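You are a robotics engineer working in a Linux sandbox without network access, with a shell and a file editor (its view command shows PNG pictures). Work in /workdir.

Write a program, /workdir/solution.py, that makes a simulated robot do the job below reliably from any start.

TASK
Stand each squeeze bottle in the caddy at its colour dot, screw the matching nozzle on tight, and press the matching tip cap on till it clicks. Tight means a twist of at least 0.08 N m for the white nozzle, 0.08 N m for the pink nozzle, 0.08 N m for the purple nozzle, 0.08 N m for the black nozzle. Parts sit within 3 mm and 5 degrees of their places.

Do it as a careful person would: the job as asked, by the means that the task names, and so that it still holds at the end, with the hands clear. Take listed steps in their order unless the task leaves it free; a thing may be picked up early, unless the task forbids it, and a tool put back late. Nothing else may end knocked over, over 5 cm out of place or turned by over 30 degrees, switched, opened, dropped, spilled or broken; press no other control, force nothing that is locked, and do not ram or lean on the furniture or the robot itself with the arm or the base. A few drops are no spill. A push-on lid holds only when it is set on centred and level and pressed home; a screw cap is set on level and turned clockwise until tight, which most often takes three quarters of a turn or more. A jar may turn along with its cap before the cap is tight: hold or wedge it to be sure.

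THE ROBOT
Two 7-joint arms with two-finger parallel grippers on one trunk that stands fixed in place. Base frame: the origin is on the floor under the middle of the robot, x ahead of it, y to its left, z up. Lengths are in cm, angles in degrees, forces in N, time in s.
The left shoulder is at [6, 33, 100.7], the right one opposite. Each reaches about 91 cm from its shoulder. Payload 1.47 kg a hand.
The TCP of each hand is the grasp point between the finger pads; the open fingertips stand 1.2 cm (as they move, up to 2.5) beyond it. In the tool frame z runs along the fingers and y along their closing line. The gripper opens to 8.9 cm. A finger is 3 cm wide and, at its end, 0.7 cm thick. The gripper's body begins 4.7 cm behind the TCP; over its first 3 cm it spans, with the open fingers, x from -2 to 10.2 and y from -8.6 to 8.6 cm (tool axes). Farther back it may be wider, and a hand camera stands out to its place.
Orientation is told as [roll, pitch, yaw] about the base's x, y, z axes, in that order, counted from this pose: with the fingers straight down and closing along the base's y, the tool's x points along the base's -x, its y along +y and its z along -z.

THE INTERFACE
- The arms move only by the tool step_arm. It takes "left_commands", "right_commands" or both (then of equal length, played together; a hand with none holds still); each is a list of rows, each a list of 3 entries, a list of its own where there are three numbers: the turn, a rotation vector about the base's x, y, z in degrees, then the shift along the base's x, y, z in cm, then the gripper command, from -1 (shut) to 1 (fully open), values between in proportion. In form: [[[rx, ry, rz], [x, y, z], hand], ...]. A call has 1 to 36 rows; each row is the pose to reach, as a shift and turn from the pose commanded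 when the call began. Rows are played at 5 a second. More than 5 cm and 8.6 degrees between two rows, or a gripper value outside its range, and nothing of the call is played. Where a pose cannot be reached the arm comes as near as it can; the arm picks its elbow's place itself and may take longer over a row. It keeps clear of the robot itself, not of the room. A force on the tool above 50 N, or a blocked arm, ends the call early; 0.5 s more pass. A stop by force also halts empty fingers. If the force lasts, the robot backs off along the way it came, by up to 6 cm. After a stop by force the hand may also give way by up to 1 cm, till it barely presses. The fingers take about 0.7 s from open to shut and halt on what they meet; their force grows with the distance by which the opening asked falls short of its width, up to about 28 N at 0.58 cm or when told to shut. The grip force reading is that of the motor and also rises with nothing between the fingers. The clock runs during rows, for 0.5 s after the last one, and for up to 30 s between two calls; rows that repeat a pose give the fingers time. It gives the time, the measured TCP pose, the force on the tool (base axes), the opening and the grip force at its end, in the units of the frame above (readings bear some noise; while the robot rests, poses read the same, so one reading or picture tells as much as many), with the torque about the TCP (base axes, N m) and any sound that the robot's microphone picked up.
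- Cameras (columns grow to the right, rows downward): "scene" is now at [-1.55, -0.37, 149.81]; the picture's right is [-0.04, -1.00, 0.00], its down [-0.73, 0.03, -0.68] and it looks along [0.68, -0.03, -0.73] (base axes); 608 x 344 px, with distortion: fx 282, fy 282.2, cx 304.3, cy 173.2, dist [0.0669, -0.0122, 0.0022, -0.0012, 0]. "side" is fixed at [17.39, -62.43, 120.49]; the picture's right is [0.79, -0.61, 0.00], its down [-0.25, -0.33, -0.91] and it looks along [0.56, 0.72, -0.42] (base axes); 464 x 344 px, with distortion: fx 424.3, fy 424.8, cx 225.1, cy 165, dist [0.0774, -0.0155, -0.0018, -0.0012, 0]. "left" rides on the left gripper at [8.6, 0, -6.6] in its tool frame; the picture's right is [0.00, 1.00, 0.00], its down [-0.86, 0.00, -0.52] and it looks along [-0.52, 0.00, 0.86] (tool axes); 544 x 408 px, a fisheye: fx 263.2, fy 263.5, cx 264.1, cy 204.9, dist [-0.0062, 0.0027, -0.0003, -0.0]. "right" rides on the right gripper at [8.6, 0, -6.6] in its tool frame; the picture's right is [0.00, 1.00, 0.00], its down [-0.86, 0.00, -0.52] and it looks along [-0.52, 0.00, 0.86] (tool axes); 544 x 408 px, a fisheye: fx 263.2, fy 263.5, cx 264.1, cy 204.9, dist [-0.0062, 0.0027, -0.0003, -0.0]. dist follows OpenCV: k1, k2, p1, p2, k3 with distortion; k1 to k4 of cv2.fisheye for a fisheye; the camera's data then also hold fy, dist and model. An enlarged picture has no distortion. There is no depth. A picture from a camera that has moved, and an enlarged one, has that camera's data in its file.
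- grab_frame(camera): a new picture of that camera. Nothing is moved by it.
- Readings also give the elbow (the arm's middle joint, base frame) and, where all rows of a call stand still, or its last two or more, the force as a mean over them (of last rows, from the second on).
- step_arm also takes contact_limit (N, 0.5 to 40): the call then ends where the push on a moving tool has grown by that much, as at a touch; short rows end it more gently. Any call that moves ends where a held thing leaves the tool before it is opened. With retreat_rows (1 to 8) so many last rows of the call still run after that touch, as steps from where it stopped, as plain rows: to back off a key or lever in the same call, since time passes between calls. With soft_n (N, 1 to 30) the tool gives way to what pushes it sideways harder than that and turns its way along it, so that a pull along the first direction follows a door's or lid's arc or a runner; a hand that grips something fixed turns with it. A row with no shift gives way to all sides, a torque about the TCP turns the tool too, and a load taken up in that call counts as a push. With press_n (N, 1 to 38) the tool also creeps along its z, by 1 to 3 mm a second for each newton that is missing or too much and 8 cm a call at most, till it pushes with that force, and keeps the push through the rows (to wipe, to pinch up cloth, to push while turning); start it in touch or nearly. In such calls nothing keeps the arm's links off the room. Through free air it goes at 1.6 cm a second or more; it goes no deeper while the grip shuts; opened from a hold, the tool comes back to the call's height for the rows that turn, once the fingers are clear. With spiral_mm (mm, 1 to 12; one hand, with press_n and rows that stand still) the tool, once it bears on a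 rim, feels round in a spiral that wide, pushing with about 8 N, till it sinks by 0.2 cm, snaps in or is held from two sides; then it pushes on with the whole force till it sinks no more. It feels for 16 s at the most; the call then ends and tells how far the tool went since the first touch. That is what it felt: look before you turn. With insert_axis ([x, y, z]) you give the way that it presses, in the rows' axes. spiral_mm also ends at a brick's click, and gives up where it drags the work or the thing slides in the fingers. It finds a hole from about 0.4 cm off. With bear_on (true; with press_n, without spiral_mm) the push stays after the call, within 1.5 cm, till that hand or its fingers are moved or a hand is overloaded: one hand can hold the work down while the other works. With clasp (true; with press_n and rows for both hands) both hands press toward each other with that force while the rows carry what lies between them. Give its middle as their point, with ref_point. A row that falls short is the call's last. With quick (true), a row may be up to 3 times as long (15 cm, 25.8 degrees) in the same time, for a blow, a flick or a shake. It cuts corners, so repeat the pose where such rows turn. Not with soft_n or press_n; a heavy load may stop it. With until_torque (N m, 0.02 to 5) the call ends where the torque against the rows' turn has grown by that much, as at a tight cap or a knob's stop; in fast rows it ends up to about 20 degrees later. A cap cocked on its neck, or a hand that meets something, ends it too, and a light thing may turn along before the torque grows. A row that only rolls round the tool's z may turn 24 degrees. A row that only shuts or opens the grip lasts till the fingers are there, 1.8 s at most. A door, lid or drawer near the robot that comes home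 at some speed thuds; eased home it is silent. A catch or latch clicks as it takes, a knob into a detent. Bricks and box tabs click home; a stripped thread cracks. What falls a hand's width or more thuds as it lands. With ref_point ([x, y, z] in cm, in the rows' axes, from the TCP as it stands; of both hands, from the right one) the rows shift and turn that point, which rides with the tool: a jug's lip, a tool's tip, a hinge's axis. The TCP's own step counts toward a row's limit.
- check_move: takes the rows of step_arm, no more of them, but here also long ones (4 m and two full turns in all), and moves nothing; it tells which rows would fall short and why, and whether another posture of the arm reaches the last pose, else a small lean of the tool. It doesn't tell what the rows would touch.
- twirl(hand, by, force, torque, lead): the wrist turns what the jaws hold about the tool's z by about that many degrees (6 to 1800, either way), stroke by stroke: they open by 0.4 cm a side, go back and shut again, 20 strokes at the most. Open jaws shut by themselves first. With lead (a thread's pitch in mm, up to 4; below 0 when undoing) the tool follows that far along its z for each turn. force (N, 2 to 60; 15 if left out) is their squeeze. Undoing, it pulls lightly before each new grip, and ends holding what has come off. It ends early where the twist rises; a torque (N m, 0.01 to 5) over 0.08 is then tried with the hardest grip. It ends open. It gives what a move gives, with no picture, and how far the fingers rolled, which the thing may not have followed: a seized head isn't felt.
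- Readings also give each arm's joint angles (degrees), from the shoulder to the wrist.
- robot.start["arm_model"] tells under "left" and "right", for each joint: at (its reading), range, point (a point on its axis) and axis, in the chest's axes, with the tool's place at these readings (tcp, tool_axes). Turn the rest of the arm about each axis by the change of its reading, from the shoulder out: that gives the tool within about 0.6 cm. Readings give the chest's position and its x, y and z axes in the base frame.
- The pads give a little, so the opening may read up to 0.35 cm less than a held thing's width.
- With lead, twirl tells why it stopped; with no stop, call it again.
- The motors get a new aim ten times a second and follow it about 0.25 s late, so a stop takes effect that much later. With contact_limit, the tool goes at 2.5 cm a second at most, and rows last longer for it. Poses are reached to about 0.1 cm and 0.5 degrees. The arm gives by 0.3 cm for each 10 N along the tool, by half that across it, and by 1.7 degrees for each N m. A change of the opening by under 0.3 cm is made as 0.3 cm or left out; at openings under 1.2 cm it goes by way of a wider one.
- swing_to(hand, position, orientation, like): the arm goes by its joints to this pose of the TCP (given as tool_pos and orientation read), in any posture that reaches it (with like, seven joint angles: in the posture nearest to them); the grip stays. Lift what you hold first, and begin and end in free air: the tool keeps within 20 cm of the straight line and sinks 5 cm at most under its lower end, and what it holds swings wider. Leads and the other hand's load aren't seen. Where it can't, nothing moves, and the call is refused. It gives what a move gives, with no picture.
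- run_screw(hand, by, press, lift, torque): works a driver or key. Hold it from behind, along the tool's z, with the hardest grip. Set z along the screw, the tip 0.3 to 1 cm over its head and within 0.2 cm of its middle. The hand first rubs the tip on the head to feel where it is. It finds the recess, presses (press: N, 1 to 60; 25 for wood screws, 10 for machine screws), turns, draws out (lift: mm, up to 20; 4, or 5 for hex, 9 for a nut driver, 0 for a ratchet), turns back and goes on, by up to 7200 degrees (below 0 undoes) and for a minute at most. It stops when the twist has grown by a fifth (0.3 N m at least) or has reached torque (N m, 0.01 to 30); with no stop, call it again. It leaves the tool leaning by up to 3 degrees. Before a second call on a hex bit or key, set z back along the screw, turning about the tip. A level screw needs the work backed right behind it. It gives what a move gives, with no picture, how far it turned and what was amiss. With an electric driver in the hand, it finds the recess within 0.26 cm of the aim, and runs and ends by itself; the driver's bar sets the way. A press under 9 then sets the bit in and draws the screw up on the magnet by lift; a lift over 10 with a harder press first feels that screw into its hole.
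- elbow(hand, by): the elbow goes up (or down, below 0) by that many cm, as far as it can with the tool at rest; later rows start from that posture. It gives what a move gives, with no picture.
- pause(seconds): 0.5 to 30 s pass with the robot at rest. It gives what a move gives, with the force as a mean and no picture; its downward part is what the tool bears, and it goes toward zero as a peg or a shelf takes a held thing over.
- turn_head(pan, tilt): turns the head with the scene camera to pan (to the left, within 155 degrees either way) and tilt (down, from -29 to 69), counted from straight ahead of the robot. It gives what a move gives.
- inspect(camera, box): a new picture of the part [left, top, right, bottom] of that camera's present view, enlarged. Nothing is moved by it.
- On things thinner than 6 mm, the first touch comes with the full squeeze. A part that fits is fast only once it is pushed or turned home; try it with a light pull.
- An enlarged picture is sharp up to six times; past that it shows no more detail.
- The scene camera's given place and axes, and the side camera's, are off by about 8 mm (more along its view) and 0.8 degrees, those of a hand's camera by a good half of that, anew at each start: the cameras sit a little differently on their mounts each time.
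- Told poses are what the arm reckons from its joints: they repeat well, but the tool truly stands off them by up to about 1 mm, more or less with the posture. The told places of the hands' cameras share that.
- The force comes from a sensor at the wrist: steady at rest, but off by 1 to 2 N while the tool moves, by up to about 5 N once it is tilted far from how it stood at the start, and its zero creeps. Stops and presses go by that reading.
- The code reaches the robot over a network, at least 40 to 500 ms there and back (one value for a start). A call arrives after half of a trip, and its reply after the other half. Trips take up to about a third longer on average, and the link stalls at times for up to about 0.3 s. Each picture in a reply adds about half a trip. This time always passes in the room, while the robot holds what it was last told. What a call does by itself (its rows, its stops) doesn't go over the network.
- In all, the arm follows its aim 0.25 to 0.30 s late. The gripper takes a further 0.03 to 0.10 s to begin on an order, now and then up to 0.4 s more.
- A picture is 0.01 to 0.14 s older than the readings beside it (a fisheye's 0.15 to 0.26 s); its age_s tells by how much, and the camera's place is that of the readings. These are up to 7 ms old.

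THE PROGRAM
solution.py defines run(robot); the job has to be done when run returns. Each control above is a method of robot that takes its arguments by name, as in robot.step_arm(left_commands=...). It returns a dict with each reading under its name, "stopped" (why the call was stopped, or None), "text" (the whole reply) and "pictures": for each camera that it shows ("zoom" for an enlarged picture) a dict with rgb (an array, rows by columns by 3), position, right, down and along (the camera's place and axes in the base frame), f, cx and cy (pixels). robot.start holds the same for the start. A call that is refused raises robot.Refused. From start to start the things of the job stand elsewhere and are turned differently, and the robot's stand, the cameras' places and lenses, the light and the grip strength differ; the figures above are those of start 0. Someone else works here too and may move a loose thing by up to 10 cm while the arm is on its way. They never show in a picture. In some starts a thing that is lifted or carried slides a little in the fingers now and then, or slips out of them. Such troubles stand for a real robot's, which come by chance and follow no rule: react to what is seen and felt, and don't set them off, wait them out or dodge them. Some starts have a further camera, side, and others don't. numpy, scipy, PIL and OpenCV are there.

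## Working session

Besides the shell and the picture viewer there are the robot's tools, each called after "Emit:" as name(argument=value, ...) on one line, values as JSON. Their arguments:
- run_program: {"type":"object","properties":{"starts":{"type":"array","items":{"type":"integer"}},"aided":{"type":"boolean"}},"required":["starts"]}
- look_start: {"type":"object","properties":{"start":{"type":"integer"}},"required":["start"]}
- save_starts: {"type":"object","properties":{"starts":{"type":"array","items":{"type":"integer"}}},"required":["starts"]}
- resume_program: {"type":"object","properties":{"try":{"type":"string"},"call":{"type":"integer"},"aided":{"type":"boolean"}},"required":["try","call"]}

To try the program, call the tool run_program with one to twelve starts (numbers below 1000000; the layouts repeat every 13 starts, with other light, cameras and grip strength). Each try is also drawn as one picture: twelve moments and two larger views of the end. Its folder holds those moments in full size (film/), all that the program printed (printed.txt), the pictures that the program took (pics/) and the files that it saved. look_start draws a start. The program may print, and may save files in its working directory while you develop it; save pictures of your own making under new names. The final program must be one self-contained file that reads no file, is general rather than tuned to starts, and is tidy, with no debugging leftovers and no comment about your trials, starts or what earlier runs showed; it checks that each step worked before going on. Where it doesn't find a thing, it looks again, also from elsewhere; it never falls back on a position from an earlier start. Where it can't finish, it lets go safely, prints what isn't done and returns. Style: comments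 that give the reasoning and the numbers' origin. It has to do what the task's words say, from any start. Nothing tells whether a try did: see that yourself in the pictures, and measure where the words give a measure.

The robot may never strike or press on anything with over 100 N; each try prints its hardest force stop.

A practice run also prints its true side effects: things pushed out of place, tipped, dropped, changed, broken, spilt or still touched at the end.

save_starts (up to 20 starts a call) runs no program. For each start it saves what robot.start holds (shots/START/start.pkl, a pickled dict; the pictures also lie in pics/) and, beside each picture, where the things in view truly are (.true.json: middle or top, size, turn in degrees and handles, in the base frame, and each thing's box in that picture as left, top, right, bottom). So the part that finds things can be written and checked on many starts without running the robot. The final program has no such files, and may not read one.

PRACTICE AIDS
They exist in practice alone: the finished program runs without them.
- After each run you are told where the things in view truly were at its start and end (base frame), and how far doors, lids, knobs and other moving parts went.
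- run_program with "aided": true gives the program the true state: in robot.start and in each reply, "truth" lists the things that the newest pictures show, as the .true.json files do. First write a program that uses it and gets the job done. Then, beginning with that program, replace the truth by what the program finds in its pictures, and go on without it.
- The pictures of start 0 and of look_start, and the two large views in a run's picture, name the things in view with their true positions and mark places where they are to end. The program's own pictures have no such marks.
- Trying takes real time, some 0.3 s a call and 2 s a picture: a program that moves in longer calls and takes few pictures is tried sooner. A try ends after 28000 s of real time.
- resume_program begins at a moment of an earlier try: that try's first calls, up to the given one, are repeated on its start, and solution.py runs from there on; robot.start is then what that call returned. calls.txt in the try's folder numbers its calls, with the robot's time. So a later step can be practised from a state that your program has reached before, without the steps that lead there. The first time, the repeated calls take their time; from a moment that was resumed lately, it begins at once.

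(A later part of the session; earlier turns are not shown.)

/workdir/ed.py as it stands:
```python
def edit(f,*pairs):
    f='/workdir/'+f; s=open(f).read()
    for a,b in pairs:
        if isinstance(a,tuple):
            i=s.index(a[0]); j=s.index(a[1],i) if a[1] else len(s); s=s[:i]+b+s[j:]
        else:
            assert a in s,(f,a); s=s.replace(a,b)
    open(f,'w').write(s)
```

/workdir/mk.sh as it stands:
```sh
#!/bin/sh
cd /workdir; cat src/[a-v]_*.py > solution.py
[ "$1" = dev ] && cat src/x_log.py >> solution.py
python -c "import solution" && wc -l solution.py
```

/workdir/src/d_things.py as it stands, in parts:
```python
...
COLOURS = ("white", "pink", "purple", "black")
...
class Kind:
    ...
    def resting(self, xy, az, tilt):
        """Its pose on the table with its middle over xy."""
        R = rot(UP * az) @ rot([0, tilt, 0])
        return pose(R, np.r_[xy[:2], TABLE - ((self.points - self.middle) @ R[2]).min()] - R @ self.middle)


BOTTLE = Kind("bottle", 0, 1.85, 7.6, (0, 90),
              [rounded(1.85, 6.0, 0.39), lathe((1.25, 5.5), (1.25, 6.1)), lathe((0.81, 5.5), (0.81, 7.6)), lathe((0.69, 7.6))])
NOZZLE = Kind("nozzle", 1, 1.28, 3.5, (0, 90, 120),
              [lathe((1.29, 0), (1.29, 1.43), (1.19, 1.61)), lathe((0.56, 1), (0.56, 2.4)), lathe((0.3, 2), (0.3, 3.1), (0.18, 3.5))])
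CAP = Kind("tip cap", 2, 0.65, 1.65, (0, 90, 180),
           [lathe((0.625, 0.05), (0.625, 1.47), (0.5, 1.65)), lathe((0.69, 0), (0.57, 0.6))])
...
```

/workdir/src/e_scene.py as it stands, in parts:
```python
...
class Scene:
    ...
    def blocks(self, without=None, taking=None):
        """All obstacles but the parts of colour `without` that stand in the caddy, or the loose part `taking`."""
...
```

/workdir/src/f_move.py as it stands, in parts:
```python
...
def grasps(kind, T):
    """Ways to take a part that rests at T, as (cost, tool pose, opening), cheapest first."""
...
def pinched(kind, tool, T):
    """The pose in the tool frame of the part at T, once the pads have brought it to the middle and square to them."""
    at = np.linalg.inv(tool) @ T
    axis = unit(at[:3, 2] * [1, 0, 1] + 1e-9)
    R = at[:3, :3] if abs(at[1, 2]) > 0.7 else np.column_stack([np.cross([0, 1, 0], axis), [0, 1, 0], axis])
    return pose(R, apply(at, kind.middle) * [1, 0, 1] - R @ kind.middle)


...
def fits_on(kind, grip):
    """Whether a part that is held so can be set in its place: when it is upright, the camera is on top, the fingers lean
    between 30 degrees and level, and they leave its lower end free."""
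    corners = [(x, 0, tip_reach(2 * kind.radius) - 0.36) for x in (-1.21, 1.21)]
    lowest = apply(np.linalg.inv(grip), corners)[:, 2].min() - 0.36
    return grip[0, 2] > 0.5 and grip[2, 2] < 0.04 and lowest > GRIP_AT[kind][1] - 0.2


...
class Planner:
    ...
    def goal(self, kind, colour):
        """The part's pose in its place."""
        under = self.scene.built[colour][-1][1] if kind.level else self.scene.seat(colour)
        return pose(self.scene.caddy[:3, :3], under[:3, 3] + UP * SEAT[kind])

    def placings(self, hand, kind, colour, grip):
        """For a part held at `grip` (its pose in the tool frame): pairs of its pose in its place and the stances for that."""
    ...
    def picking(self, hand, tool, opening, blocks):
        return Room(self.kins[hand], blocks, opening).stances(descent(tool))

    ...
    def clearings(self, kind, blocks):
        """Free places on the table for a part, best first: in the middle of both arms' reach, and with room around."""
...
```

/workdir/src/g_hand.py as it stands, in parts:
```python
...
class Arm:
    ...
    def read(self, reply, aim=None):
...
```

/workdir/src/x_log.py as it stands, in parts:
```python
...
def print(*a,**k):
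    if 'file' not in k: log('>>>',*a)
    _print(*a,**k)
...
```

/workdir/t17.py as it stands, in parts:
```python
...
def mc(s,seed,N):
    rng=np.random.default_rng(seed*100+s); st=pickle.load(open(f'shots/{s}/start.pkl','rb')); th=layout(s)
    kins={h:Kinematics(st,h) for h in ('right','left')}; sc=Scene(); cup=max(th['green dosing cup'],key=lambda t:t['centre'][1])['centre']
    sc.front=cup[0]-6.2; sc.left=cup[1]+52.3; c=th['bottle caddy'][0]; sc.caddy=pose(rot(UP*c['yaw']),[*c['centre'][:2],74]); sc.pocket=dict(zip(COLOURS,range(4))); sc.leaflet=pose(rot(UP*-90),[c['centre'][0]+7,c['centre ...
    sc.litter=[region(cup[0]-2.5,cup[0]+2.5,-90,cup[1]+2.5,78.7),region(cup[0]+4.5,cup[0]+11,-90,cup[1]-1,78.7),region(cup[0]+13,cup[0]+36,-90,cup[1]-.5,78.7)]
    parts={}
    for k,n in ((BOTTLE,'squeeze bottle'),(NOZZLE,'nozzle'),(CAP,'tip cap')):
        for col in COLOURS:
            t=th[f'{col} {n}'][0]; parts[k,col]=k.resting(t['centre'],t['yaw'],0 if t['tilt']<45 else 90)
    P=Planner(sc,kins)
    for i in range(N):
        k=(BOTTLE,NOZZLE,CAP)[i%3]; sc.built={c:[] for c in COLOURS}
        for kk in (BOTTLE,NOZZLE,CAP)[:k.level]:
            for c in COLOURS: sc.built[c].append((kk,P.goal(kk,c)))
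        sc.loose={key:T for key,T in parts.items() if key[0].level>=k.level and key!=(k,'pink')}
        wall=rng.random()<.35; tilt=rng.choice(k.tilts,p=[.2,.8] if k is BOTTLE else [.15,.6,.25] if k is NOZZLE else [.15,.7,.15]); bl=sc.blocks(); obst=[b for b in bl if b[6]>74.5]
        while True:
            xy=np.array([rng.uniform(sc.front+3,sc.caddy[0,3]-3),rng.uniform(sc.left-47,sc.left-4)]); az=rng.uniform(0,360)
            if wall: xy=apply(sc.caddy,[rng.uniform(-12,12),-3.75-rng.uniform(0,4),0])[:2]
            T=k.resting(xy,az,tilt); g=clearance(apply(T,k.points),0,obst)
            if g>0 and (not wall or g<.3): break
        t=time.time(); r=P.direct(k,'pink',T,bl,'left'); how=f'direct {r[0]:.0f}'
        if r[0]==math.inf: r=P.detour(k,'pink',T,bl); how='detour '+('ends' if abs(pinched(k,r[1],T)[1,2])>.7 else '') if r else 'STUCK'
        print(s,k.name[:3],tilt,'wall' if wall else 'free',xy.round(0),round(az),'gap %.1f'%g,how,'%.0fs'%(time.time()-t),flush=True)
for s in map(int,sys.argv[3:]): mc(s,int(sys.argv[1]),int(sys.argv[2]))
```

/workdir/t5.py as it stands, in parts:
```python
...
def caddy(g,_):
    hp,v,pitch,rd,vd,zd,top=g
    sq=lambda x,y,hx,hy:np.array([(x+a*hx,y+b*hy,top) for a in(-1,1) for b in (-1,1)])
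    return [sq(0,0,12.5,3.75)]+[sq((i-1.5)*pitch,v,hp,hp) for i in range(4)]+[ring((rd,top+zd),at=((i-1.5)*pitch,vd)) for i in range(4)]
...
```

```bash
cd /workdir && cat > /tmp/d.py <<'EOF'
src=open('/workdir/t17.py').read().split("for s in map")[0].replace("        t=time.time(); r=P.direct","        if k is BOTTLE and tilt==90 and abs(xy[0]-71)<.6 and abs(xy[1]-24)<.6: return P,sc,T,bl\n        continue\n        t=time.time(); r=P.direct")
exec(src)
P,sc,T,bl=mc(9,1,15); k=BOTTLE
print(sc.caddy[:2,3],sc.front,sc.left,{(a.name,c):t[:2,3].round() for (a,c),t in sc.loose.items()})
for spot in P.clearings(k,bl):
    for az in [0, 35, -35, 70, -70, 100, -100, 180]:
        rest=k.resting(spot,az,90); out=[]
        for cost,tool,op in grasps(k,rest):
            g=pinched(k,tool,rest)
            if fits_on(k,g):
                for h in P.kins:
                    if P.picking(h,tool,op,bl): out.append(f"{h[0]}{math.degrees(math.acos(-g[2,2])):.0f}:{len(P.placings(h,k,'pink',g))}")
        print(spot[:2],az,sorted(set(out)))
EOF
OMP_NUM_THREADS=1 python /tmp/d.py
```

```text
[78.6  5.9] 48.0 32.5 {('bottle', 'white'): array([ 62., -15.]), ('bottle', 'purple'): array([68., -8.]), ('bottle', 'black'): array([70., 13.]), ('nozzle', 'white'): array([67.,  1.]), ('nozzle', 'pink'): array([62., -2.]), ('nozzle', 'purple'): array([61., 15.]), ('nozzle', 'black'): array([62.,  9.]), ('tip cap', 'white'): array([54., 11.]), ('tip cap', 'pink'): array([58., 27.]), ('tip cap', 'purple'): array([61., -8.]), ('tip cap', 'black'): array([55.,  7.])}
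[55.  0.] 0 ['l70:0', 'l78:0', 'l90:0', 'r70:0', 'r78:0', 'r90:0']
[55.  0.] 35 ['l60:0', 'l70:0', 'l78:0', 'l90:0', 'r70:0', 'r78:0', 'r90:0']
[55.  0.] -35 ['l90:0', 'r90:0']
[55.  0.] 70 ['l60:0', 'l70:0', 'l78:0', 'l90:0', 'r70:0', 'r78:0', 'r90:0']
[55.  0.] -70 ['l78:0', 'l90:0', 'r78:0', 'r90:0']
[55.  0.] 100 ['l60:0', 'l70:0', 'l78:0', 'l90:0', 'r60:0', 'r70:0', 'r78:0', 'r90:0']
[55.  0.] -100 ['l60:0', 'l70:0', 'l78:0', 'l90:0', 'r60:0', 'r70:0', 'r78:0', 'r90:0']
[55.  0.] 180 ['l60:0', 'l70:0', 'l78:0', 'l90:0', 'r60:0', 'r70:0', 'r78:0', 'r90:0']
[67.  22.5] 0 ['l78:0', 'l90:0']
[67.  22.5] 35 ['l70:0', 'l78:0', 'l90:0']
[67.  22.5] -35 ['l78:0', 'l90:0']
[67.  22.5] 70 []
[67.  22.5] -70 ['l90:0']
[67.  22.5] 100 []
[67.  22.5] -100 ['l60:0', 'l70:0', 'l78:0', 'l90:0']
[67.  22.5] 180 ['l60:0', 'l70:0', 'l78:0', 'l90:0']
[ 55.  -10.5] 0 ['l90:0', 'r90:0']
[ 55.  -10.5] 35 ['l60:0', 'l70:0', 'l78:0', 'l90:0', 'r60:0', 'r70:0', 'r78:0', 'r90:0']
[ 55.  -10.5] -35 ['l90:0', 'r70:0', 'r78:0', 'r90:0']
[ 55.  -10.5] 70 ['l60:0', 'l70:0', 'l78:0', 'l90:0', 'r60:0', 'r70:0', 'r78:0', 'r90:0']
[ 55.  -10.5] -70 ['l90:0', 'r70:0', 'r78:0', 'r90:0']
[ 55.  -10.5] 100 ['l60:0', 'l70:0', 'l78:0', 'l90:0', 'r60:0', 'r70:0', 'r78:0', 'r90:0']
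[ 55.  -10.5] -100 ['l70:0', 'l78:0', 'l90:0', 'r70:0', 'r78:0', 'r90:0']
[ 55.  -10.5] 180 ['l60:0', 'l70:0', 'l78:0', 'l90:0', 'r60:0', 'r70:0', 'r78:0', 'r90:0']
[55.  22.5] 0 ['l60:0', 'l70:0', 'l78:0', 'l90:0']
[55.  22.5] 35 ['l70:0', 'l78:0', 'l90:0']
[55.  22.5] -35 ['l78:0', 'l90:0']
[55.  22.5] 70 []
[55.  22.5] -70 ['l60:0', 'l70:0', 'l78:0', 'l90:0', 'r60:0', 'r70:0', 'r78:0']
[55.  22.5] 100 []
[55.  22.5] -100 ['l60:0', 'l70:0', 'l78:0', 'l90:0', 'r60:0', 'r70:0', 'r78:0']
[55.  22.5] 180 ['l60:0', 'l70:0', 'l78:0', 'l90:0', 'r60:0', 'r70:0', 'r78:0']
```

```bash
cd /workdir && python - <<'EOF'
from ed import edit
edit('t17.py',("        t=time.time(); r=P.direct","""        for c in COLOURS:
            if c!='pink': del sc.loose[k,c]; sc.built[c].append((k,P.goal(k,c)))
        bl=sc.blocks()
        t=time.time(); r=P.direct"""),("k=(BOTTLE,NOZZLE,CAP)[i%3];","k=BOTTLE if seed>=10 else (BOTTLE,NOZZLE,CAP)[i%3]; sc.pocket=dict(zip(COLOURS,rng.permutation(4)));"))
EOF
(OMP_NUM_THREADS=1 timeout 550 python t17.py 11 12 0 1 2 3 4 5 > /tmp/a.txt 2>&1 & OMP_NUM_THREADS=1 timeout 550 python t17.py 11 12 6 7 8 9 10 11 12 > /tmp/b.txt 2>&1; wait); cat /tmp/a.txt /tmp/b.txt > /tmp/c.txt; cat > /tmp/s.py <<'EOF'
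import collections
C=collections.Counter(); mx=0
for l in open('/tmp/c.txt'):
    w=l.split()
    if len(w)<6: print(l); continue
    how='STUCK' if 'STUCK' in l else 'detour' if 'detour' in l else 'direct'; C[w[1],w[2],w[3],how]+=1; mx=max(mx,int(w[-1][:-1]))
for k in sorted({k[:3] for k in C}): print(k,[C[(*k,h)] for h in('direct','detour','STUCK')])
print(mx)
EOF
python /tmp/s.py; grep STUCK /tmp/c.txt
```

```text
('bot', '0', 'free') [18, 0, 0]
('bot', '0', 'wall') [13, 0, 0]
('bot', '90', 'free') [58, 23, 0]
('bot', '90', 'wall') [5, 34, 5]
1
4 bot 90 wall [75.  8.] 258 gap 0.3 STUCK 0s
4 bot 90 wall [76.  0.] 78 gap 0.2 STUCK 0s
9 bot 90 wall [71.  0.] 306 gap 0.0 STUCK 0s
10 bot 90 wall [69. 18.] 354 gap 0.0 STUCK 0s
11 bot 90 wall [70.  2.] 50 gap 0.1 STUCK 0s
```

```bash
cd /workdir && ./mk.sh dev && rm -rf /tmp/src_018 && cp -r src /tmp/src_018
```

```text
1718 solution.py
```

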